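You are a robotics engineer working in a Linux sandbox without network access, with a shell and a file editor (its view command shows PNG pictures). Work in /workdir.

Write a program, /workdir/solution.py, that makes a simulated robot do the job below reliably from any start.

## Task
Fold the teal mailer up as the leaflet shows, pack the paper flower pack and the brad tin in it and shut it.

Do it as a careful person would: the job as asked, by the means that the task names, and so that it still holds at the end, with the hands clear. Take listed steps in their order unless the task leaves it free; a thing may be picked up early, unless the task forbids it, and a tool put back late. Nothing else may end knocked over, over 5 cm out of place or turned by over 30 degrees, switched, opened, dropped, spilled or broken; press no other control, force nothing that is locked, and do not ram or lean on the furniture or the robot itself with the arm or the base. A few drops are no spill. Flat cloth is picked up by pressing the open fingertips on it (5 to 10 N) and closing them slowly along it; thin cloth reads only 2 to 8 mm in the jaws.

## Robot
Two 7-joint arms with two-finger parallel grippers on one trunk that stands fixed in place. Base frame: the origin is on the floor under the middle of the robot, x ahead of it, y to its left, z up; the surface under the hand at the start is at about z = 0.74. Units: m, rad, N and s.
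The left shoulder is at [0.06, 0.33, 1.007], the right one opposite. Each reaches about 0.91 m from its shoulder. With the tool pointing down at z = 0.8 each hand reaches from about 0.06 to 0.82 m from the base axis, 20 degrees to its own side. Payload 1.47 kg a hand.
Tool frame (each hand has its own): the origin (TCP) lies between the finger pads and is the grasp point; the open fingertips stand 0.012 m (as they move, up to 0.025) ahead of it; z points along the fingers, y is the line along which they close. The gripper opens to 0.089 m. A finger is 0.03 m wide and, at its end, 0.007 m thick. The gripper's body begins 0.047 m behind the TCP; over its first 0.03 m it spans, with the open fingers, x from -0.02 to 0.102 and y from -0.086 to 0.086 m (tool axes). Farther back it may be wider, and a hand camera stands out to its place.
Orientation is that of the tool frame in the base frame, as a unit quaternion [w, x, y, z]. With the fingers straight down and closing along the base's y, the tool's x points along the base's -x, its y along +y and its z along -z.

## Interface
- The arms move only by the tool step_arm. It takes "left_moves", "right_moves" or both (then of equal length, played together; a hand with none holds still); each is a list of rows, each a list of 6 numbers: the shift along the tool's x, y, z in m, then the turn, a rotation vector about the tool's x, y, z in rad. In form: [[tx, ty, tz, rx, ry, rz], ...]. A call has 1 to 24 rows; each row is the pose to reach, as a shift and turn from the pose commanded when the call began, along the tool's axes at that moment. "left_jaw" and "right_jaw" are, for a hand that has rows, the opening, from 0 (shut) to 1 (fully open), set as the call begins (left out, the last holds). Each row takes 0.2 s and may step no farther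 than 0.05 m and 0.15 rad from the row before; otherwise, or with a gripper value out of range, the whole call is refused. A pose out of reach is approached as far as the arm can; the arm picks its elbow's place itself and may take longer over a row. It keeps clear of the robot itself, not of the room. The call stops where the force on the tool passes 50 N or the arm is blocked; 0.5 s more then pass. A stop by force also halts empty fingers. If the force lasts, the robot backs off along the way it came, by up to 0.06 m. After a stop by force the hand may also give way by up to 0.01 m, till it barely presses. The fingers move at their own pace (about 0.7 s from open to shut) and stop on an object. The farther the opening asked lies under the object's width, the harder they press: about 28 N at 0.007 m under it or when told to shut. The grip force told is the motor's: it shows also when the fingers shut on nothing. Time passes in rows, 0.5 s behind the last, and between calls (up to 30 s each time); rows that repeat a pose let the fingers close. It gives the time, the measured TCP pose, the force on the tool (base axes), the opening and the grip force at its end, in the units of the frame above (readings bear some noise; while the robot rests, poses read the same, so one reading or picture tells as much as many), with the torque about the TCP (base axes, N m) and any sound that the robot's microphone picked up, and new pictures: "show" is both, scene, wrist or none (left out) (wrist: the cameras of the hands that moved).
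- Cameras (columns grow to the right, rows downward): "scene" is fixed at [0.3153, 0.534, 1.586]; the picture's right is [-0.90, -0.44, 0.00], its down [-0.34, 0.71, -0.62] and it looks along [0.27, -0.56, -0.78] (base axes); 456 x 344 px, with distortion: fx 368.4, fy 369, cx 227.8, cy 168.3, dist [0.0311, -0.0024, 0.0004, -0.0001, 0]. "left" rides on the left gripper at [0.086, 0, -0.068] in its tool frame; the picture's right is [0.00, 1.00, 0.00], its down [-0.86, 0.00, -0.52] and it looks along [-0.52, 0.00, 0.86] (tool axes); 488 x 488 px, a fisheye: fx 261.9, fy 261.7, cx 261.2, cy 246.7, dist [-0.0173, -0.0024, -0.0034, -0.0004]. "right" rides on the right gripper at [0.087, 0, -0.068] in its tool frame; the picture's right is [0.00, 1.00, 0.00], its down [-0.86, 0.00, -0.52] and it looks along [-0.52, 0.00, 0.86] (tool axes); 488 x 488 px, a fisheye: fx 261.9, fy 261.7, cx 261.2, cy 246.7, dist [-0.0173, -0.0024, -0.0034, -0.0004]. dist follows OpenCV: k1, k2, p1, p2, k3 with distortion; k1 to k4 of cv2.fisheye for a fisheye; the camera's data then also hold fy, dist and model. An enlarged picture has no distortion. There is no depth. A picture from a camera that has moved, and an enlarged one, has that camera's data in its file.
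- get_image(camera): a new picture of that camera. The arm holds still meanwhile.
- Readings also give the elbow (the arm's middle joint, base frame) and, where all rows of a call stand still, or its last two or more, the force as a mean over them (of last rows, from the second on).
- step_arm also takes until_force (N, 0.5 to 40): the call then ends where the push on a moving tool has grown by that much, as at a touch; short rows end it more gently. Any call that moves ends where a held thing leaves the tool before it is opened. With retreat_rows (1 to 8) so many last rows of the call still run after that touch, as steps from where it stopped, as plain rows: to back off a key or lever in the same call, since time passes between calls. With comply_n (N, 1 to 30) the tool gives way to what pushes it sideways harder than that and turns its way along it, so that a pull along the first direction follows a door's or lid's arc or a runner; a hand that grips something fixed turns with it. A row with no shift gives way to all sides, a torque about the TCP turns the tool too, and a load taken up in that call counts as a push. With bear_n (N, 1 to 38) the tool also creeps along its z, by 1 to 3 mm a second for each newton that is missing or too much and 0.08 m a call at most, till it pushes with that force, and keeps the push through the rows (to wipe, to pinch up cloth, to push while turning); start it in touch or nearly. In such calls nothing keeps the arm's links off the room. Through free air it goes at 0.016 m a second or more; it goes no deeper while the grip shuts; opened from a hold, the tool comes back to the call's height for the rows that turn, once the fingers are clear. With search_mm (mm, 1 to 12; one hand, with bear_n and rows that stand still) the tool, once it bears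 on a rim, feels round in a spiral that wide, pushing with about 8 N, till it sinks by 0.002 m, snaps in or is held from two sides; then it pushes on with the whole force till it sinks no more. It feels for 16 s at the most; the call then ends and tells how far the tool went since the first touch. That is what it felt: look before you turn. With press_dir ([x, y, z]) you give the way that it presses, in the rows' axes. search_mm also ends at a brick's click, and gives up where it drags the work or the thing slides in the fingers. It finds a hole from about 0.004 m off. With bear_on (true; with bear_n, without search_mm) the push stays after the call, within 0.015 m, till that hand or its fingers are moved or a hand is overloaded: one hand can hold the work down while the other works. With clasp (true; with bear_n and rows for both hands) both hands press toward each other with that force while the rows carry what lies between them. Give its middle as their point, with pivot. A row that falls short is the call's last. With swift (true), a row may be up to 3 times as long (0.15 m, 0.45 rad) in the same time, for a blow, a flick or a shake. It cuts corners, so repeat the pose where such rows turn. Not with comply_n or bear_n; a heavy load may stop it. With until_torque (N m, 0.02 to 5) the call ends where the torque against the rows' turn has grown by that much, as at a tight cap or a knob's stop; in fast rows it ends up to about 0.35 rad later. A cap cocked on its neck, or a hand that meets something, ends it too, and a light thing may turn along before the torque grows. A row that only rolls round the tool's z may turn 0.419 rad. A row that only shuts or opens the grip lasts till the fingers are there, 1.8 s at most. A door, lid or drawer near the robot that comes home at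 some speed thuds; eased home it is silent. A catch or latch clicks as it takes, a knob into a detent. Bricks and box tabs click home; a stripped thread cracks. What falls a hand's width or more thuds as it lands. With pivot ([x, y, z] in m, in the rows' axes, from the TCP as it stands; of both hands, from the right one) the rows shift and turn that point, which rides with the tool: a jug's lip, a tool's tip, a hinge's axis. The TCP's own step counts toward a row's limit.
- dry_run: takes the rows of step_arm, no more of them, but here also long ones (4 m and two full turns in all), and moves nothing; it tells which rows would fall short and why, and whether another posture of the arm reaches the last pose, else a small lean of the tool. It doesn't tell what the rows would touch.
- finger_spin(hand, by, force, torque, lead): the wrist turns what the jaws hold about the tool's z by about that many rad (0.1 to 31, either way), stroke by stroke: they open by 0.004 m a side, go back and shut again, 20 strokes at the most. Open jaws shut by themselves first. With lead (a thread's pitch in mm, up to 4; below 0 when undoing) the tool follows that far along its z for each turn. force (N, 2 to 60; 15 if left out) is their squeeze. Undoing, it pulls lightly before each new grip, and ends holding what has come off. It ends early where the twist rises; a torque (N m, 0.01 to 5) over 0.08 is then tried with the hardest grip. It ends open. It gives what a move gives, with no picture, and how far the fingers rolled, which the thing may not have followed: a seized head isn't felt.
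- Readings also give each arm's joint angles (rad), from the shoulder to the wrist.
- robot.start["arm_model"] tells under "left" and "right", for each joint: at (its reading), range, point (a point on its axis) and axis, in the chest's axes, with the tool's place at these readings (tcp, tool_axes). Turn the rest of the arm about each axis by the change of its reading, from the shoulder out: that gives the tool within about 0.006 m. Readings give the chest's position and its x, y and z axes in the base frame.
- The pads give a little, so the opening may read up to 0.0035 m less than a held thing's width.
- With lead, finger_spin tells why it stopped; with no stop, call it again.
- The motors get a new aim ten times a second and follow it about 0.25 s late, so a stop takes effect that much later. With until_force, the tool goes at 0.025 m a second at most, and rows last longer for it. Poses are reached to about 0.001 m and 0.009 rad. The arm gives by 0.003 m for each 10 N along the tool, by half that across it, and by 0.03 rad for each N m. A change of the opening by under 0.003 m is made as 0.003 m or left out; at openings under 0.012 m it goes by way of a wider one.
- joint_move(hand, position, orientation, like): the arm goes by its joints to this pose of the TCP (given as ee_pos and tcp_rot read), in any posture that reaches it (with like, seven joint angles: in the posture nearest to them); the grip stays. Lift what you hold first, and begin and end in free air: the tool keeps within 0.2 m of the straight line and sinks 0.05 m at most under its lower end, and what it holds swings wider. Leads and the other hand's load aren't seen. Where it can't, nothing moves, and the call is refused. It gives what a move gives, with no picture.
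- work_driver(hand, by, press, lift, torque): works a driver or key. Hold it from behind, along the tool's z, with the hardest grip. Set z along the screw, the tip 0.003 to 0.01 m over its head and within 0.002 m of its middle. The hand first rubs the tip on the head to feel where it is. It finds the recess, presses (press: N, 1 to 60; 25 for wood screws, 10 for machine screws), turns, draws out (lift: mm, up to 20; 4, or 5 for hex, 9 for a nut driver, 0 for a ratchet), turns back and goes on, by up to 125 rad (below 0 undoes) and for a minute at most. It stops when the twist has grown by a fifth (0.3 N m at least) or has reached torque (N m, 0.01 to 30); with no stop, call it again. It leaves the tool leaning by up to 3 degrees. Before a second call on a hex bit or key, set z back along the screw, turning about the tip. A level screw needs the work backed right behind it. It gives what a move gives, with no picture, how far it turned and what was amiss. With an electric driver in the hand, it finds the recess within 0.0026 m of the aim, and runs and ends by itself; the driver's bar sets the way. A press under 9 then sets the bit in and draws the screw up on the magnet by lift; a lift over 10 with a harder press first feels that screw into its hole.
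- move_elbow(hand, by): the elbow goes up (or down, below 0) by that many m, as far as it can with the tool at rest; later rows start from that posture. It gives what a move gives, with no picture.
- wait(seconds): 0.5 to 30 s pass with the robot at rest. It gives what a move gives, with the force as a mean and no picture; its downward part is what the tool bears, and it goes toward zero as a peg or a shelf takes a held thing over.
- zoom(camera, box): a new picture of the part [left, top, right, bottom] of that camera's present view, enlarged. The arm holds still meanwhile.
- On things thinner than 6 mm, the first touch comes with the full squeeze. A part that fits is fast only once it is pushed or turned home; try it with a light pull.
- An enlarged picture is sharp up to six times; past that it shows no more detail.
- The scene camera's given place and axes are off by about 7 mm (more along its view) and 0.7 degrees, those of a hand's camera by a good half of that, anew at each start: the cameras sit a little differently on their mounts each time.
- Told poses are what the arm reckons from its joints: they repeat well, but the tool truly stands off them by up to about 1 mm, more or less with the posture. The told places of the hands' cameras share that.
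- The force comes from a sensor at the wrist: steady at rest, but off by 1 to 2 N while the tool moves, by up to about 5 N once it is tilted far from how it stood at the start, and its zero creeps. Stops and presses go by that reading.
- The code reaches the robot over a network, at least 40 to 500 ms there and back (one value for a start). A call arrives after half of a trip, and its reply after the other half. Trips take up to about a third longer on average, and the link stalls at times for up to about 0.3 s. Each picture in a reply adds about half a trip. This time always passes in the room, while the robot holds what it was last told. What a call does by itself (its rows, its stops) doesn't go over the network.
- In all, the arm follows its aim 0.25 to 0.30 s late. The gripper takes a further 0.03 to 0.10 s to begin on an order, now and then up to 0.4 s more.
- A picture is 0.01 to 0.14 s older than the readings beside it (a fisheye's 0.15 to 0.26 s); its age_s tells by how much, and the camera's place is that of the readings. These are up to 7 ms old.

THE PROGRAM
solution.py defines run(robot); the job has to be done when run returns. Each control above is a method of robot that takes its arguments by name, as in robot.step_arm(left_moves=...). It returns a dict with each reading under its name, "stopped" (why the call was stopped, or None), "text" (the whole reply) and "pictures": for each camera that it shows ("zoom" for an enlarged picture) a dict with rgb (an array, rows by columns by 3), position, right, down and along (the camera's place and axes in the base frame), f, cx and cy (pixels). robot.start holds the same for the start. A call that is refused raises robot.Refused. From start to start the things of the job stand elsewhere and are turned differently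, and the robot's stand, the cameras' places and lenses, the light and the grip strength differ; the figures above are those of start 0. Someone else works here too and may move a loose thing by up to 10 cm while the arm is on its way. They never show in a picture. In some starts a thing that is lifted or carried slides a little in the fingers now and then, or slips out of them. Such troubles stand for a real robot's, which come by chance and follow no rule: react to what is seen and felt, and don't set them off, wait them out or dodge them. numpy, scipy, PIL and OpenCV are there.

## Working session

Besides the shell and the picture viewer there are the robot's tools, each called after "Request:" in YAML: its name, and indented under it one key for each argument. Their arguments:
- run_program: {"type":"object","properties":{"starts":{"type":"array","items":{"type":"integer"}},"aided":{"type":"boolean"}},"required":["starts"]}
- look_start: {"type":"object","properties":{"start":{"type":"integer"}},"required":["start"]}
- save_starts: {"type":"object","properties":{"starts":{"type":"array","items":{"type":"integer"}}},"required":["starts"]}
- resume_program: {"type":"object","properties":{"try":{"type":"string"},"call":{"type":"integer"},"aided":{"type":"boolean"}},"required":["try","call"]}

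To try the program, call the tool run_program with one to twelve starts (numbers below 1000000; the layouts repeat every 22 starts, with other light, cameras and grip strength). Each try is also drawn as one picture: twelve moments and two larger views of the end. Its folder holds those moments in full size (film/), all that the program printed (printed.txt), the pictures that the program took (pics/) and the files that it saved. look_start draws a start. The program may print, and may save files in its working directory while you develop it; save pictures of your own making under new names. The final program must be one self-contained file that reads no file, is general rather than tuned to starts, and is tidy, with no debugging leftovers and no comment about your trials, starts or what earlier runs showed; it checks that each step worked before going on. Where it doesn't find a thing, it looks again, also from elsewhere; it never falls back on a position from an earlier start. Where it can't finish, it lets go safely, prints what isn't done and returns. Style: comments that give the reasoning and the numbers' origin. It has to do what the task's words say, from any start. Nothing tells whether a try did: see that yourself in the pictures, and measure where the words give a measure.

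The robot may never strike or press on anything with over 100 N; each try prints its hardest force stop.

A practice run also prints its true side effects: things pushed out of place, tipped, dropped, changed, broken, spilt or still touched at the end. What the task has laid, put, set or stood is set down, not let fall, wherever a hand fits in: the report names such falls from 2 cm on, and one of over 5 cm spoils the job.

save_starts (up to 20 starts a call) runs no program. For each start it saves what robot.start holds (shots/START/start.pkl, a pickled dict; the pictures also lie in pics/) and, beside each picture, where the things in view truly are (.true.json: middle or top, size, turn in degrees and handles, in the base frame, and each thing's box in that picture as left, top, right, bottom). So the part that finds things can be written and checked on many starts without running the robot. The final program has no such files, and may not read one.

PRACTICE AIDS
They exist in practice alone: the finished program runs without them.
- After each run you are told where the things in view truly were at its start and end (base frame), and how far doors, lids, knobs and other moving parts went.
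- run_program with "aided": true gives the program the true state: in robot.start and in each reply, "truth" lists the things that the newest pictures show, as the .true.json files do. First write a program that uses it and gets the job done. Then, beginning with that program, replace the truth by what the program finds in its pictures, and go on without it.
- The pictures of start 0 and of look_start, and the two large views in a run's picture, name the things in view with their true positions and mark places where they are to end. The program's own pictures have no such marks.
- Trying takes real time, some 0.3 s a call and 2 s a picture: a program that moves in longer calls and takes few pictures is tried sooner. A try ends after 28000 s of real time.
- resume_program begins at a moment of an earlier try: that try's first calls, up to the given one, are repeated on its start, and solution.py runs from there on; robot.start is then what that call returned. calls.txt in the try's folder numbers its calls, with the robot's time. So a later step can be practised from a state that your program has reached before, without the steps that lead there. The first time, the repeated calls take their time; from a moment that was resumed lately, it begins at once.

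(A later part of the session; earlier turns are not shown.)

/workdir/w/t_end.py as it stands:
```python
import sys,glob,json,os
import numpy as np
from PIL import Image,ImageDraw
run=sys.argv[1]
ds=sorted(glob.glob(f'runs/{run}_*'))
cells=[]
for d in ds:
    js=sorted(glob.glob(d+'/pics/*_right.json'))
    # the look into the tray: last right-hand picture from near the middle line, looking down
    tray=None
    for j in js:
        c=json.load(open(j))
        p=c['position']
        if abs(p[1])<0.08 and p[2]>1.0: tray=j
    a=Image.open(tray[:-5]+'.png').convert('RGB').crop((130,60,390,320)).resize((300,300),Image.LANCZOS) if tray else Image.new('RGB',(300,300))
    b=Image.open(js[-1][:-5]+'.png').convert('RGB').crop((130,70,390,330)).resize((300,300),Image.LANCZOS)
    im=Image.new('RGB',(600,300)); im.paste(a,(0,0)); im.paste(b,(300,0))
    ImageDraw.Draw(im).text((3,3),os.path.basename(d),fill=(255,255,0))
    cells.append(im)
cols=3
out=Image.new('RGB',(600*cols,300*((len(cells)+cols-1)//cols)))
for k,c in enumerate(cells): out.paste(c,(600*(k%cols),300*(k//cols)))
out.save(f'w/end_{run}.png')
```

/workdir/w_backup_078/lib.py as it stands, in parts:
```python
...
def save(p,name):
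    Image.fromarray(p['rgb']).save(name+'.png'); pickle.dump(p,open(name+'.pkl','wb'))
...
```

```bash
cd /workdir; python3 w/t_end.py 087; python3 -c "
from PIL import Image
im=Image.open('w/end_087.png'); im.resize((im.width*2//3,im.height*2//3),Image.LANCZOS).save('w/end_087s.png')"; sed -n 86,112p runs/087_start4007/calls.txt | tr '\n' ';'; echo; for d in runs/078_*; do grep -E ">pin( |>)|pin>" $d/log.txt | grep -v travel | sed -n '3,4p' | cut -c1-110; done | head -24
```

```text
86 144.1 s step_arm;87 144.2 s get_image;88 144.3 s get_image;89 147.4 s step_arm;90 149.6 s joint_move;91 151.8 s joint_move;92 154.6 s step_arm;93 156.1 s step_arm;94 158.4 s step_arm;95 159.6 s step_arm;96 161.3 s step_arm;97 163.6 s step_arm;98 164.9 s joint_move;99 166.3 s joint_move;100 167.7 s joint_move;101 169.9 s joint_move;102 172.5 s step_arm;103 177.0 s step_arm;104 179.8 s step_arm;105 180.8 s step_arm;106 181.9 s step_arm;107 182.9 s step_arm;108 184.4 s step_arm;109 186.8 s step_arm;110 188.9 s step_arm;111 190.6 s step_arm;112 191.9 s step_arm;
72 s raise_front_>pin R[15.5 -44.6 3.] F[-2.7 -1.6 7.2] g0.0 e4.0 || M(504,0,1,t0)
73 s raise_front_>pin R[15.8 -44.5 2.5] F[-8.4 -3.9 22.] g0.0 e3.5 || M(504,0,1,t0)
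111 s raise_front_>pin R[15.4 -44.6 2.6] F[-2.5 -2.1 8.8] g0.0 e3.7 || M(453,0,-2,t0)
112 s raise_front_>pin R[16.2 -44.2 2.4] F[-6.5 -4.9 21.] g0.0 e3.6 || M(454,1,-1,t0)
89 s raise_front_>pin R[15.1 -45.4 3.1] F[-3.2 -1.8 8.8] g0.0 e3.9 || M(406,-2,2,t0) LBE=1
90 s raise_front_>pin R[15.8 -44.9 2.7] F[-7. -4.4 21.8] g0.0 e3.6 || M(407,-2,3,t0) LBE=1
90 s raise_front_>pin R[15.3 -44.3 2.8] F[-2.5 -1.5 6.7] g0.0 e3.8 || M(503,-1,2,t0)
91 s raise_front_>pin R[17. -43.7 2.2] F[-6.6 -3.9 22.1] g0.0 e3.5 || M(504,0,2,t0)
93 s raise_front_>pin R[15.2 -44.5 2.3] F[-2.9 -1.7 9.] g0.0 e3.4 || M(404,0,2,t0)
94 s raise_front_>pin R[15.6 -44.2 2.] F[-6.9 -3.8 22.1] g0.0 e3.1 || M(404,0,2,t0)
118 s raise_front_>pin R[15.2 -44.9 2.7] F[-3.9 -2.6 8.7] g0.0 e3.6 || M(404,1,-2,t0)
119 s raise_front_>pin R[16. -44.7 2.2] F[-8.9 -5.3 24.] g0.0 e3.2 || M(405,1,-2,t0)
71 s raise_front_>pin R[15.1 -44.9 2.6] F[-2.3 -1.6 7.2] g0.0 e3.7 || M(506,1,-2,t0)
72 s raise_front_>pin R[16.9 -43.6 2.2] F[-6.5 -4.5 21.8] g0.0 e4.0 || M(508,1,-2,t0)
90 s raise_front_>pin R[15.4 -44.9 2.9] F[-0.8 -1.8 6.9] g0.0 e3.8 || M(456,-2,3,t0)
91 s raise_front_>pin R[15.8 -45. 2.4] F[-7.4 -5.7 22.2] g0.0 e3.3 || M(456,-2,3,t0)
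79 s raise_front_>pin R[15. -44.6 2.4] F[-3. -1.5 7.8] g0.0 e3.8 || M(504,1,-2,t0)
80 s raise_front_>pin R[16.1 -44. 2.] F[-8.1 -4.2 22.2] g0.0 e3.6 || M(504,1,-2,t0)
101 s raise_front_>pin R[15.4 -44.9 3.] F[-2.7 -1.2 8.] g0.0 e3.6 || M(503,2,-2,t0)
102 s raise_front_>pin R[16.7 -44.1 2.5] F[-8. -4.4 22.9] g0.0 e3.5 || M(504,2,-2,t0)
```

View /workdir/w/end_087s.png

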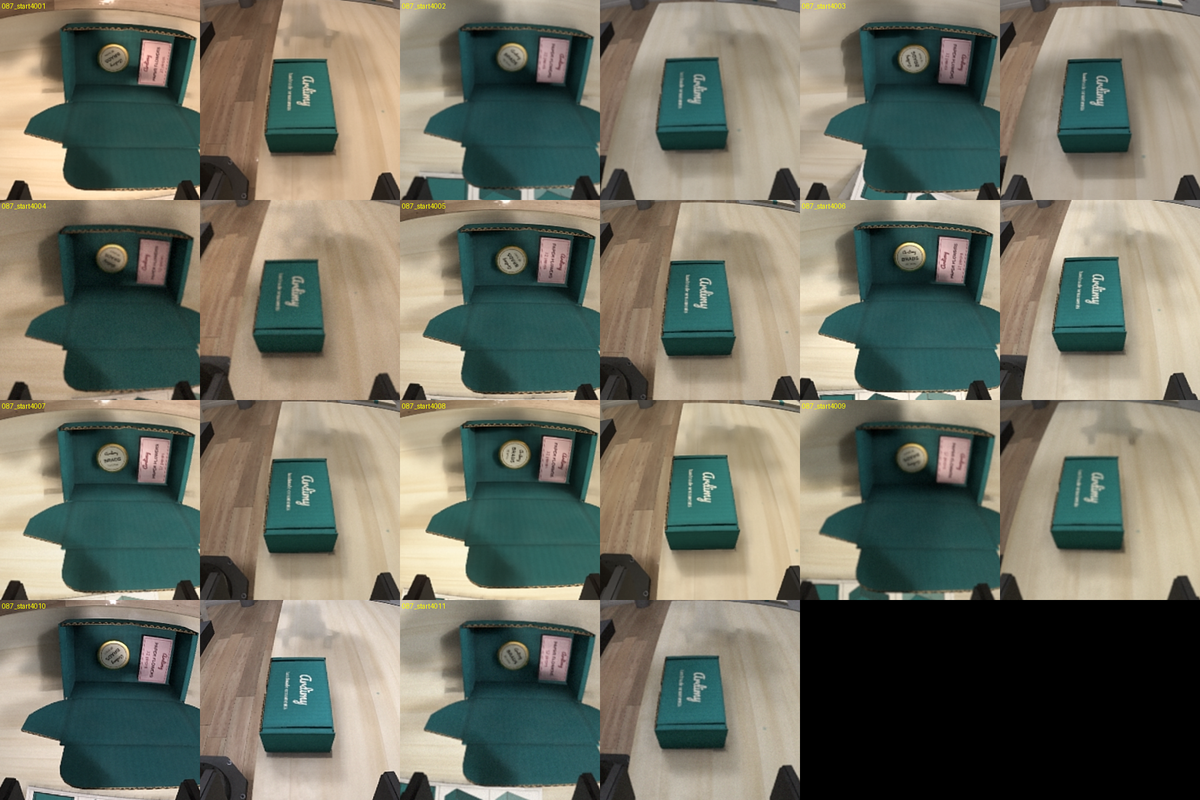

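```bash
cd /workdir && cmp solution.py w/plain_087.py && echo same && wc -l solution.py && ls
```

```text
same
1665 solution.py
__pycache__
pics
runs
shots
solution.py
start0
w
w_backup_060
w_backup_062
w_backup_069
w_backup_072
w_backup_078
```

```bash
cd /workdir && cat w/s5_task.py
```

```text
# ---------------------------------------------------------------------------------------------
# The job
# ---------------------------------------------------------------------------------------------

TRIES = 4
TABLE_Z = 740               # as the task gives it
HAND_SWEEP = 155            # about an upright tool, hand and camera reach 140
BESIDE = 300                # from the mailer's middle: a hand can turn there, clear of the wing
DROP = 18                   # farther from the middle, the finger links would meet a side wall
# A side strip passes between the wing and the back ear's corner only while the back wall stands
# at 84 to 90.5.
SQUARE = 87.3
WALLS = ("front wall", "back wall")
LID_PARTS = ("lid", "flap", "left wing", "right wing")


def ears(hand):
    return f"{hand} front ear", f"{hand} back ear"


def strip(hand):
    return f"{hand} outer wall", f"{hand} wall top", f"{hand} inner wall"


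class Job:
    def __init__(self, robot):
        self.arms = Arms(robot)
        self.mounts = {hand: np.zeros(6) for hand in HANDS}
        self.shape = None
        self.edge = None
        self.wedge_trim = -1.5  # in x, for a wall midway in its range; corrected after a miss
        self.finished = []
        # Side by side, each clear of the wings (|v| 74) and of the fingers that set the next down.
        self.things = [Thing("paper flower pack", 75, 46, pink, 0, 44),
                       Thing("brad tin", 49, 49, gold, 0.86, -DROP)]

    def steps(self):
        """In order: what is to be done, how, the joints that it moves and what shows it done."""
        def within(least, most, *joints):
            return lambda: all(least < self.shape[joint] < most for joint in joints)

        # Till a side is locked, the lid's weight can tip the mailer over onto its back.
        loose = ("pitch",) + WALLS
        yield "front wall up", self.raise_front_wall, WALLS[:1], within(45, 110, "front wall")
        yield "back wall up", self.raise_back_wall, loose, within(50, 110, "back wall")
        for hand in HANDS:
            yield (f"{hand} ears in", lambda: self.fold_ears(hand), loose + ears(hand),
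                   within(84, 125, *ears(hand)))
        for hand in HANDS[::-1]:
            yield (f"{hand} side wall locked", lambda: self.fold_side(hand), loose + strip(hand),
                   within(78, 102, *WALLS, strip(hand)[0]))
        for thing in self.things:
            yield f"{thing.name} packed", lambda: self.pack(thing), (), lambda: self.packed(thing)
        yield "flap creased", self.crease_flap, LID_PARTS, within(35, 110, "flap")
        # Outside the front wall, the flap would spring back to about 60.
        yield ("flap tucked in", self.tuck_flap, LID_PARTS,
               lambda: self.shape["lid"] > 58 and self.shape["flap"] > 90)
        yield "lid shut", self.shut_lid, LID_PARTS, within(82, 105, "lid", "flap")

    def run(self):
        self.survey()
        for name, action, joints, done in self.steps():
            for _ in range(TRIES):
                before = {joint: self.shape[joint] for joint in joints}
                try:
                    action()
                except Miss as miss:
                    print(f"{name}: {miss}")
                    self.let_go()
                self.look(before)
                if done():
                    self.finished.append(name)
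                    break
            else:
                raise Failure(f"{TRIES} tries at '{name}' didn't work")

    def give_up(self, reason):
        self.let_go()
        try:
            self.arms.park(HANDS)
        except (Miss, Failure) as trouble:
            print(f"parking: {trouble}")
        left = [name for name, *_ in self.steps() if name not in self.finished]
        print(f"Stopped, because {reason}.  Not done: {', '.join(left)}.")

    # -- Moves in the mailer's frame --------------------------------------------------------

    def move(self, paths, **options):
        frame = frame_of(self.shape)
        self.arms.move({hand: [frame @ pose for pose in path] for hand, path in paths.items()},
                       **options)

    def travel(self, goals, posture, jaws):
        frame = frame_of(self.shape)
        self.arms.travel({hand: frame @ pose for hand, pose in goals.items()}, posture, jaws)

    def pinch(self, hand, pose, posture, jaws=30, standoff=60, thickness=CARD, swung=shift()):
        """Slide open fingers over card, ready to stop if they meet its edge, and shut them."""
        self.travel({hand: swung @ backed(pose, standoff)}, posture, jaws)
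        self.move({hand: [pose]}, until_force=8)
        self.arms.set_jaws({hand: 0})
        self.check_gap(hand, thickness)

    def check_gap(self, hand, width, tolerance=1.7):
        if abs(self.arms.gap(hand) - width) > tolerance:
            raise Miss(f"the {hand} jaws hold {self.arms.gap(hand):.1f} mm instead of {width}")
        self.arms.holding.add(hand)

    def unpinch(self, hand, standoff=70):
        self.arms.set_jaws({hand: max(24, self.arms.gap(hand) + 14)}, dwell=1)
        self.arms.move({hand: [backed(self.arms.aim[hand], standoff)]}, step=20)

    def pin(self, hand, point, axes, posture, force):
        """Hold flat card down with the shut tip, till the hand is next moved."""
        self.travel({hand: tool(point + 40 * Z, axes)}, posture, 0)
        self.move({hand: [tool(point + 12 * Z, axes)]}, step=8)
        self.arms.touch(hand, frame_of(self.shape) @ tool(point - 6 * Z, axes))
        # The arm gives by 0.3 for each N.  Most of that is taken up first, or bear_n overshoots.
        self.arms.move({hand: [shift(z=-0.2 * force) @ self.arms.aim[hand]]}, step=2)
        self.arms.move({hand: [self.arms.aim[hand]]}, dwell=4, bear_n=force, bear_on=True,
                       press_dir=(-self.arms.aim[hand][2, :3]).tolist())
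        self.arms.resync(hand)

    def unpin(self, hand, way_out):
        self.lift_off(hand, 32)
        self.move({hand: way_out})

    def lift_off(self, hand, height=40):
        self.arms.move({hand: [shift(z=height) @ self.arms.aim[hand]]}, step=15)
        self.arms.resync(hand)

    def let_go(self):
        """Set down what is carried, open each hand and draw it back along its fingers.  A hand
        that holds the mailer goes last, so that the other one can't drag it."""
        for hand in sorted(HANDS, key=lambda hand: hand in self.arms.holding):
            if self.arms.tcp(hand)[2, 3] < CROSSING + 60:
                try:
                    if hand in self.arms.holding and self.arms.gap(hand) > 42:
                        self.arms.touch(hand, shift(z=-100) @ self.arms.aim[hand])
                    self.unpinch(hand)
                except Miss as miss:
                    print(f"letting go: {miss}")

    # -- Looking ------------------------------------------------------------------------------

    def views(self, hands=HANDS):
        return [View(hand, self.arms.robot.get_image(camera=hand)["pictures"][hand],
                     self.mounts[hand]) for hand in hands]

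    def views_from(self, goals, posture):
        """A picture bears its camera's place, so it also serves if the hand has stopped short."""
        try:
            self.arms.travel(goals, posture, WIDE_OPEN)
        except Miss as miss:
            print(f"on the way to look: {miss}")
        return self.views(goals)

    def survey(self):
        """Find the blank and the table's edge.  The blank's known outline, seen from two
        directions, also shows how each camera sits on its mount."""
        for x, y in ((530, 180), (600, 200), (480, 140)):
            top = self.views_from({hand: survey_pose(hand, x, y) for hand in HANDS}, "down")
            self.shape = find_blank(top, TABLE_Z)
            if self.shape is None:
                continue
            sides = self.views_from({hand: viewpoint(hand) for hand in HANDS}, "side")
            self.mounts = {hand: np.zeros(6) for hand in HANDS}
            self.shape, match = fine_fit(top + sides, self.shape, (), self.mounts)
            self.edge = find_table_edge(top, self.shape)
            if match > 0.6 and self.edge is not None:
                for thing in self.things:
                    thing.place = thing.find(top, TABLE_Z, self.edge)
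                return
        raise Failure("the flat mailer is nowhere to be seen")

    def look(self, before=()):
        """With both hands free: the mailer's place and the joints that have been worked on.  These
        stand as expected, or have sprung back halfway, or stand as `before`.  Where that doesn't
        explain the pictures, all joints are fitted, and then the hands look from elsewhere."""
        guesses = [{**self.shape, **{name: (1 - k) * self.shape[name] + k * before[name]
                                     for name in before}} for k in (0, 0.5, 1)]
        places = [(510, 200, 930), (540, 260, 1010), (480, 160, 1060)]
        if abs(self.shape["y"]) > 100 and self.shape["back wall"] > 30:
            del places[0]       # the upright lid is too near it
        fits = []
        for place in places:
            views = self.views_from({hand: viewpoint(hand, *place) for hand in HANDS}, "side")
            # While most of the mailer is flat, its outline finds it anywhere on the table.
            blank = find_blank(views, TABLE_Z) if self.shape["back wall"] < 30 else None
            if blank is not None:
                guesses.append({**self.shape, **{name: blank[name] for name in PLACE}})
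            for joints in (tuple(before), JOINTS):
                shape, match = best_fit(views, guesses, joints)
                if match > 0.8:         # a true fit explains 0.85 of the outline or more
                    self.shape = shape
                    return
                fits.append((match, shape))
        match, self.shape = max(fits, key=lambda fit: fit[0])
        if match < 0.6:
            raise Failure("the mailer can't be made out any more")

    def glance(self, joints):
        """The shape as seen from where the hands are, one of them holding the mailer."""
        return best_fit(self.views(), [self.shape], joints)[0]

    # -- Where the work is done -------------------------------------------------------------

    def station(self, name):
        """Square to the robot on its middle line: with the front wall over the table's edge, near
        enough to reach across the lid, or far enough out for the hands to pass the trunk."""
        x = {"edge": self.edge + FLOOR_U + 16,
             "swing": 450,
             "fold": max(495, self.edge + 75)}[name]
        return {"x": x, "y": 0.0, "yaw": 0.0}

    def way_to(self, place):
        """Shapes along the straight way from where the mailer is."""
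        return [{**self.shape, **{name: (1 - k) * self.shape[name] + k * place[name]
                                  for name in PLACE}} for k in np.linspace(0, 1, 9)]

    def is_at(self, place, limits=(6, 20, 4)):
        return all(abs(self.shape[name] - place[name]) < most for name, most in zip(PLACE, limits))

    # -- The things ---------------------------------------------------------------------------

    def hand_for(self, thing):
        return "left" if thing.place[1] > self.shape["y"] else "right"

    def crowds(self, thing, shape):
        """Whether a hand that takes the thing could strike what stands up of the mailer."""
        points = outline_points(shape)
        points = points[points[:, 2] > TABLE_Z + 30, :2]
        return (np.linalg.norm(points - thing.place[:2], axis=1) < HAND_SWEEP).any()

    def spot_for(self, thing, shapes):
        """The nearest place where a thing is in reach and clear of the blank in all these shapes,
        of the wings, and of the hands, which roll the sides up to 50 beyond the mailer's middle."""
        hand = self.hand_for(thing)
        side = SIDE[hand]
        spots = np.array([thing.place[:2]] + [(x, side * y) for x in range(600, 700, 10)
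                                               for y in range(BESIDE + 10, 500, 10)])
        margin = thing.length / 2 + 20
        clear = spots[:, 0] > self.station("fold")["x"] + 50 + margin
        clear &= side * spots[:, 1] > BESIDE
        clear &= np.linalg.norm(spots - SHOULDER[hand], axis=1) < 640
        for shape in shapes:
            clear &= distance_to_blank(shape, spots) > margin
        if not clear.any():
            raise Failure(f"there is no room to set the {thing.name} aside")
        return min(spots[clear], key=lambda spot: np.linalg.norm(spot - thing.place[:2]))

    def search(self, thing):
        """Look down on the table from one place after another."""
        for x, y in ((600, 330), (600, -330), (520, 450), (520, -450), (460, 170), (460, -170)):
            hand = "left" if y > 0 else "right"
            views = self.views_from({hand: rigid(facing(Z, X), (x, y, 1040))}, "far")
            thing.place = thing.find(views, TABLE_Z, self.edge)
            self.arms.park([hand])
            if thing.place is not None:
                return
        raise Failure(f"the {thing.name} is nowhere to be seen")

    def sight(self, hand, thing, place, height):
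        """Find a thing from over it.  Where a lamp's glare bleaches it, or the hand hides it, the
        hand turns to look from other sides."""
        views = []
        for heading in (place[2], *(SIDE[hand] * vec(40, 200, 120))):
            self.arms.move({hand: [thing_grip(*place[:2], heading, TABLE_Z + height, thing.width)]},
                           dwell=1)
            views += self.views([hand])
            found = thing.find(views[-1:], TABLE_Z, self.edge, 0.8)
            if found is not None:
                return found
        return thing.find(views, TABLE_Z, self.edge)

    def pick(self, thing):
        """Hover over a thing till a picture finds it where the hand is, then take it."""
        hand = self.hand_for(thing)
        # Of the two ways round, the one that keeps the wrist's last joint off its limit.
        heading = SIDE[hand] * 60
        if thing.oblong:
            heading = SIDE[hand] * 120 + wrap(thing.place[2] - SIDE[hand] * 120, 180)
        place = vec(*thing.place[:2], heading)
        self.arms.travel({hand: thing_grip(*place, TABLE_Z + 110, thing.width)}, "down", WIDE_OPEN)
        for height in (110, 45, 45, 45):
            thing.place = self.sight(hand, thing, place, height)
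            if thing.place is None or self.crowds(thing, self.shape):
                raise Miss(f"the {thing.name} isn't where it was")
            change = thing.place - place
            change[2] = wrap(change[2], 180) * thing.oblong
            place += change
            if height < 110 and np.abs(change).max() < 3:
                break
        self.arms.move({hand: [thing_grip(*place, TABLE_Z + 45, thing.width)]}, dwell=1)
        self.arms.move({hand: [thing_grip(*place, TABLE_Z, thing.width)]}, until_force=5,
                       jaws={hand: thing.width + 26})
        self.arms.set_jaws({hand: thing.width - 8})
< truncated lines 300-458 >
...ips are sent 1 deeper, where
        # they bear 3 N, and the cage has play till it has come to rest.
        heights = {hand: table[hand] - 1 for hand in HANDS}
        go(6, heights, step=4)
        for shape in way:
            self.shape = shape
            go(2, heights, step=5)
            if any(tip_height(hand) > table[hand] + CARD / 3 for hand in HANDS):
                print("a fingertip has ridden up on the blank")
                break
        else:
            go(1, heights, step=1)
        go(3, level(30), step=10)
        self.look()

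    def raise_front_wall(self):
        """The right hand pins the floor.  The left one scoops up the overhanging wall, pinches it
        and bends it as far as its flat ears allow."""
        for _ in range(TRIES):
            if not self.is_at(self.station("edge")):
                self.bring_to_edge()
        if not self.is_at(self.station("edge")):
            raise Miss("the blank isn't at the table's edge")
        pin_axes = tilted("right", 15, X)
        self.pin("right", vec(15, -45, CARD), pin_axes, "far", 22)
        below = shift(z=-8) @ scoop("left", 0, 50)
        self.travel({"left": shift(-25, 0, 70) @ below}, "fork", 50)
        self.move({"left": [shift(x=-25) @ below, below]}, until_force=6)
        self.move({"left": [scoop("left", fold, 50) for fold in sweep(0, 45, 5)]}, step=6)
        for gap in (36, 22, 10):
            self.move({"left": [scoop("left", 45, gap)]}, jaws={"left": gap}, dwell=1)
        self.move({"left": [scoop("left", 45, CARD)]}, jaws={"left": 0}, dwell=3)
        self.check_gap("left", CARD)
        self.move({"left": [wall_grip("left", fold, **FORK) for fold in sweep(45, 90, 7)]})
        # The arms give a little under the scoop's thrust; a new grip takes that strain out.
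        for gap in (13, 0):
            self.arms.set_jaws({"left": gap})
        self.check_gap("left", CARD)
        self.unpin("right", [tool(vec(15, -200, 120), pin_axes)])
        self.move({"left": [wall_grip("left", fold, **FORK)
                            for fold in np.r_[sweep(90, 125, 7), sweep(125, 90, 7)]]})
        self.release_front_wall("left", FORK, "swing")

    def grip_front_wall(self, hand, grip, posture):
        fold, pitch = self.shape["front wall"], self.shape["pitch"]
        # Drawn back in line with the leaning wall, the arm would have both its shoulder and its
        # wrist straight, where it may flip.  So it comes from above and turns in about the edge.
        swung = turn(Y, (90 - fold - pitch) * (grip is VISE), on_front_wall(fold, pitch, WALL))
        self.pinch(hand, wall_grip(hand, fold, pitch=pitch, **grip), posture, 36, 80, swung=swung)
        self.move({hand: [wall_grip(hand, fold + k * (90 - fold), pitch=(1 - k) * pitch, **grip)
                          for k in np.linspace(0, 1, 8)]}, step=15)
        self.shape.update({"front wall": 90, "pitch": 0})

    def carry(self, hand, grip, place):
        self.shape.update(place)
        self.move({hand: [wall_grip(hand, 90, **grip)]}, step=10)

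    def release_front_wall(self, hand, grip, station):
        """Ease the wall back to where it rests, so that it doesn't snap from the fingers."""
        self.carry(hand, grip, self.station(station))
        self.move({hand: [wall_grip(hand, fold, **grip) for fold in sweep(90, 70, 7)]})
        self.unpinch(hand)
        self.shape["front wall"] = 68

    def recentre(self):
        """Bring the mailer back, if it has been moved after its walls were locked."""
        if not self.is_at(self.station("fold"), (15, 25, 8)):
            hand = "left" if self.shape["y"] > 0 else "right"
            self.grip_front_wall(hand, VISE, "vise")
            self.bring_back(hand)

    def bring_back(self, hand):
        self.carry(hand, VISE, self.station("fold"))
        self.unpinch(hand)
        self.look()

    def raise_back_wall(self):
        """With the flap pinned, the floor is swung over onto the lid by its front wall, which
        unfolds meanwhile to spare the wrist.  Bent by 143, the back wall then rests at about 65.
        The swing needs the elbow far out, and the room has space for that on the left."""
        self.grip_front_wall("left", SWING, "swing")
        self.carry("left", SWING, self.station("swing"))
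        pin_axes = tilted("right", 15, -Y)
        self.pin("right", vec(248, -35, CARD), pin_axes, "far", 12)

        def swing(first, last):
            self.move({"left": [wall_grip("left", 90 - 58 * pitch / 140, pitch=pitch, **SWING)
                                for pitch in sweep(first, last, 5)]}, step=15)

        swing(0, 143)
        swing(143, 80)
        self.unpin("right", [tool(vec(*point), pin_axes)
                             for point in ((248, -200, 60), (100, -260, 150))])
        swing(80, 0)
        self.shape.update({"back wall": 65, "lid": 2})
        self.release_front_wall("left", SWING, "fold")

    # -- Ears and sides -----------------------------------------------------------------------

    def fold_ears(self, hand):
        """Each ear is swept almost onto its wall, from where it springs back to about 95."""
        holder = OTHER[hand]
        self.grip_front_wall(holder, VISE, "vise")
        self.carry(holder, VISE, self.station("fold"))
        self.travel({hand: ear_pose(hand, 95, 180, 60)}, "side", 0)
        for end, u, most in ((1, 95, 170), (-1, -75, 165)):
            self.move({hand: [ear_pose(hand, u, 170), ear_pose(hand, u, 122)]}, step=12)
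            self.move({hand: [ear_push(hand, end, fold) for fold in sweep(-10, most, 9)]}, step=8)
            self.move({hand: [ear_push(hand, end, fold) for fold in sweep(most, 70, 12)]
                       + [ear_pose(hand, end * 25, 170, 45)]}, step=15)
        self.shape.update({"back wall": 62, **dict.fromkeys(ears(hand), 95)})
        self.release_front_wall(holder, VISE, "fold")

    def square_walls(self, hand):
        """This hand rights the back wall and wedges both walls; the other one then leaves the
        front wall and pinches the far ears together, which holds the walls up."""
        holder = OTHER[hand]
        self.grip_front_wall(holder, VISE, "vise")
        self.carry(holder, VISE, self.station("fold"))
        # The back wall sinks a little as the mailer is handled, and the front wall may have slid
        # in the jaws.
        self.arms.travel({hand: viewpoint(hand)}, "side", WIDE_OPEN)
        seen = self.glance(WALLS + ears(hand))
        self.shape.update({name: seen[name] for name in ("x", "y", "back wall") + ears(hand)})
        lean = 90 - self.shape["back wall"] + 2         # the wall lags the tip by 2
        v = WALL_V + 35 * np.mean([cos(self.shape[ear]) for ear in ears(hand)])

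        def wedge(*arguments, **options):
            return shift(x=self.wedge_trim) @ wedge_pose(hand, v, *arguments, **options)

        self.travel({hand: shift(x=-20) @ wedge(lean, 100)}, "down", 0)
        self.move({hand: [wedge(lean, 67)]}, until_force=6)
        # Sent this deep, the tip seats itself between the ears though the mailer be 3 off.
        wedged = shift(z=-4.5) @ wedge(1, rock=4.5)
        self.move({hand: [wedge(angle) for angle in sweep(lean, 1, 5)] + [wedged]}, step=3)
        self.unpinch(holder, 80)
        self.pinch(holder, side_grip(holder), "down", 40, 80)
        self.move({hand: [shift(x, SIDE[hand] * y, z) @ wedged
                          for x, y, z in ((0, -3, 12), (0, -3, 36), (-20, 80, 76))]}, step=20)
        self.shape.update(dict.fromkeys(WALLS, SQUARE))
        self.arms.travel({hand: viewpoint(hand)}, "side", WIDE_OPEN)
        error = self.glance(WALLS)["back wall"] - SQUARE
        if abs(error) > 3.3:
            # Each mm that the tip works farther back raises the wall by about 1 more, till it
            # misses the front ear and both walls fall.
            self.wedge_trim -= 3 if error < -12 else np.clip(error, -3, 3)
            raise Miss(f"the back wall stands {error:.0f} degrees off")

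    def fold_side(self, hand):
        holder = OTHER[hand]
        self.arms.heard = ""
        first = self.shape[strip(holder)[0]] < 78
        if first:
            self.square_walls(hand)
        else:
            self.recentre()
            self.pinch(holder, side_grip(holder), "down", 30, 80, TOP + CARD)

        def tipped(lift):
            """The holder tips the mailer about its own side, to make room under the strip."""
            return turn(X, SIDE[hand] * lift, (0, SIDE[holder] * FLOOR_V, 0)) @ side_grip(holder)

        def under(k):
            """From 14 below the tipped strip (k = 0) to holding it at 50, the floor level (1)."""
            return shift(z=14 * (k - 1)) @ strip_push(hand, 15 + 35 * k, 0, 45, 62, 15 * (1 - k))

        shares = np.linspace(0, 1, 11)
        self.travel({hand: shift(0, SIDE[hand] * 50, 84) @ under(0)}, "roll", ROLL_GAP)
        self.move({holder: [tipped(lift) for lift in (5, 10, 15)]})
        self.move({hand: [shift(y=SIDE[hand] * 45) @ under(0), under(0)]}, step=12)
        self.move({holder: [tipped(15 * (1 - k)) for k in shares],
                   hand: [under(k) for k in shares]})
        self.shape.update(zip(strip(hand), (44, 7, 6)))     # each of its hinges yields a little
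        if first and abs(self.glance(WALLS + strip(hand)[:1])["back wall"] - SQUARE) > 4.5:
            raise Miss("the ears have slid in the jaws")

        # The outer wall comes up, then the inner wall goes over till the jaws straddle both.
        self.move({hand: [strip_push(hand, 50 + 40 * k, 0, 45, 62 - 17 * k) for k in shares]
                   + [strip_push(hand, 90, 45 * k, 45 - 9 * k, 45 - 7 * k) for k in shares]
                   + [strip_push(hand, 90, 45 + 45 * k, 36 - 9 * k, 38 - 8 * k) for k in shares]})
        self.move({hand: [roll_pose(hand, 90.2, z, tilt, ROLL_GAP, -1)
                          for z, tilt in ((44, 24), (34, 14), (24, 4), (8, 0))]}, step=3)
        self.shape.update(dict.fromkeys(strip(hand), 90))
        # Gripped this low, the tabs are squeezed across the floor to their slots.
        for gap in (26, 18, 10, 0):
            self.move({hand: [roll_pose(hand, 90, 8, 0, max(gap + 2, 9), -1)]},
                      jaws={hand: gap}, step=3, dwell=2)
        self.arms.set_jaws({hand: 24}, dwell=1)
        self.lift_off(hand, 70)
        # The wall's top stands at 64 and gives; sent to 53, the tip presses it level with 17 N,
        # which clicks the tabs home.
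        self.arms.set_jaws({hand: 0}, dwell=2)
        for depth in (53.5, 52):
            self.move({hand: [roll_pose(hand, 82, z, 0, 0, 0) for z in (66, depth)]}, step=3)
            self.move({hand: [roll_pose(hand, 85, 90, 0, 0, 0)]}, step=10)
            if self.arms.heard.count("click") >= 2:
                break
        self.unpinch(holder, 80)

    # -- Lid ----------------------------------------------------------------------------------

    def crease_flap(self):
        """The left hand holds the lid by its wing.  Bent by 100, the flap rests at about 50."""
        self.recentre()
        lid = Lid(self.shape)
        self.pinch("left", lid.wing_grip("left", self.shape["left wing"], lid.lean), "wing")
        self.pinch("right", lid.flap_grip("right", self.shape["flap"]), "flap")
        folds = np.r_[sweep(self.shape["flap"], 100, 7), sweep(100, 52, 7)]
        self.move({"right": [lid.flap_grip("right", fold) for fold in folds]})
        self.unpinch("right")
        self.unpinch("left")
        self.shape["flap"] = 50

    def lower_lid(self, lid):
        """Both hands fold the wings in and lower the lid by them as far as the fingers fit."""
        for hand in HANDS:
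            self.pinch(hand, lid.wing_grip(hand, self.shape[hand + " wing"], lid.lean), "wing")
        self.move({hand: [lid.wing_grip(hand, (1 - k) * self.shape[hand + " wing"] + k * 92,
                                        (1 - k) * lid.lean) for k in np.linspace(0, 1, 16)]
                   + [lid.wing_grip(hand, 92, lean) for lean in sweep(0, 54, 5)]
                   + [lid.wing_grip(hand, 88, 54)] for hand in HANDS})
        self.shape.update({"lid": 53, "left wing": 88, "right wing": 88})

    def leave_wing(self, hand, lid):
        beside = shift(y=3 * SIDE[hand]) @ lid.wing_grip(hand, 88, 54)
        away = shift(y=47 * SIDE[hand]) @ backed(beside, 42)
        self.move({hand: [beside]}, jaws={hand: 22}, dwell=1)
        self.move({hand: [backed(beside, 42), away, shift(z=70) @ away]}, step=12)
        self.arms.resync(hand)

    def tuck_flap(self):
        """Let go now, the lid would spring up again and the flap's 4 N would push the mailer away.
        So the right hand braces both before the left one leaves its wing for the flap."""
        wings_out = Lid(self.shape).lean < 35
        if wings_out:
            self.recentre()
        lid = Lid(self.shape)
        if wings_out:
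            self.lower_lid(lid)
            self.leave_wing("right", lid)
        braced = lid.brace("right", 56)
        self.travel({"right": shift(25, 0, 40) @ braced}, "side", lid.BRACE_GAP)
        self.move({"right": [shift(5, 0, 12) @ braced, braced]}, step=6)
        # Lean of the lid, and lean, fold and reach for the tip on the flap.  The tip keeps
        # sliding toward the hinge, for then its friction holds the lid up against the brace.
        # The flap passes over the front wall at a lean of 56 and is inside it from 60 on.
        stages = ((56, 53, 50, 51), (56, 53, 66, 48), (56, 53, 82, 46), (56, 53, 98, 44),
                  (56, 53, 113, 42), (61, 59, 112, 41), (67, 65, 109, 33), (73, 71, 104, 24))
        ready = lid.flap_push("left", *stages[0][1:], clearance=30)
        if wings_out:
            self.leave_wing("left", lid)
            self.move({"left": [ready]}, jaws={"left": 0})
        else:
            self.travel({"left": ready}, "wing", 0)
        self.move({"left": [lid.flap_push("left", *stage[1:]) for stage in stages],
                   "right": [lid.brace("right", stage[0]) for stage in stages]}, step=5)
        clear = lid.flap_push("left", *stages[-1][1:], clearance=30)
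        self.move({"left": [clear, shift(0, 120, 60) @ clear]}, step=20)
        self.move({"right": [shift(12, 0, 40) @ lid.brace("right", stages[-1][0])]}, step=8)
        self.shape.update({"lid": 66, "flap": 105})

    def shut_lid(self):
        """Pressed 3 below its place, which is about 10 N, the lid lies on the walls."""
        lid = Lid(self.shape)
        self.travel({"right": shift(z=25) @ lid.press("right", lid.lean)}, "far", 0)
        self.move({"right": [lid.press("right", lean) for lean in sweep(lid.lean, 90, 6)]
                   + [shift(z=-3) @ lid.press("right", 90)]}, step=3)
        self.lift_off("right", 60)
        self.shape.update({"lid": 180 - self.shape["back wall"], "flap": 90})


def run(robot):
    job = Job(robot)
    try:
        job.run()
    except (Failure, Miss) as trouble:
        job.give_up(trouble)
```

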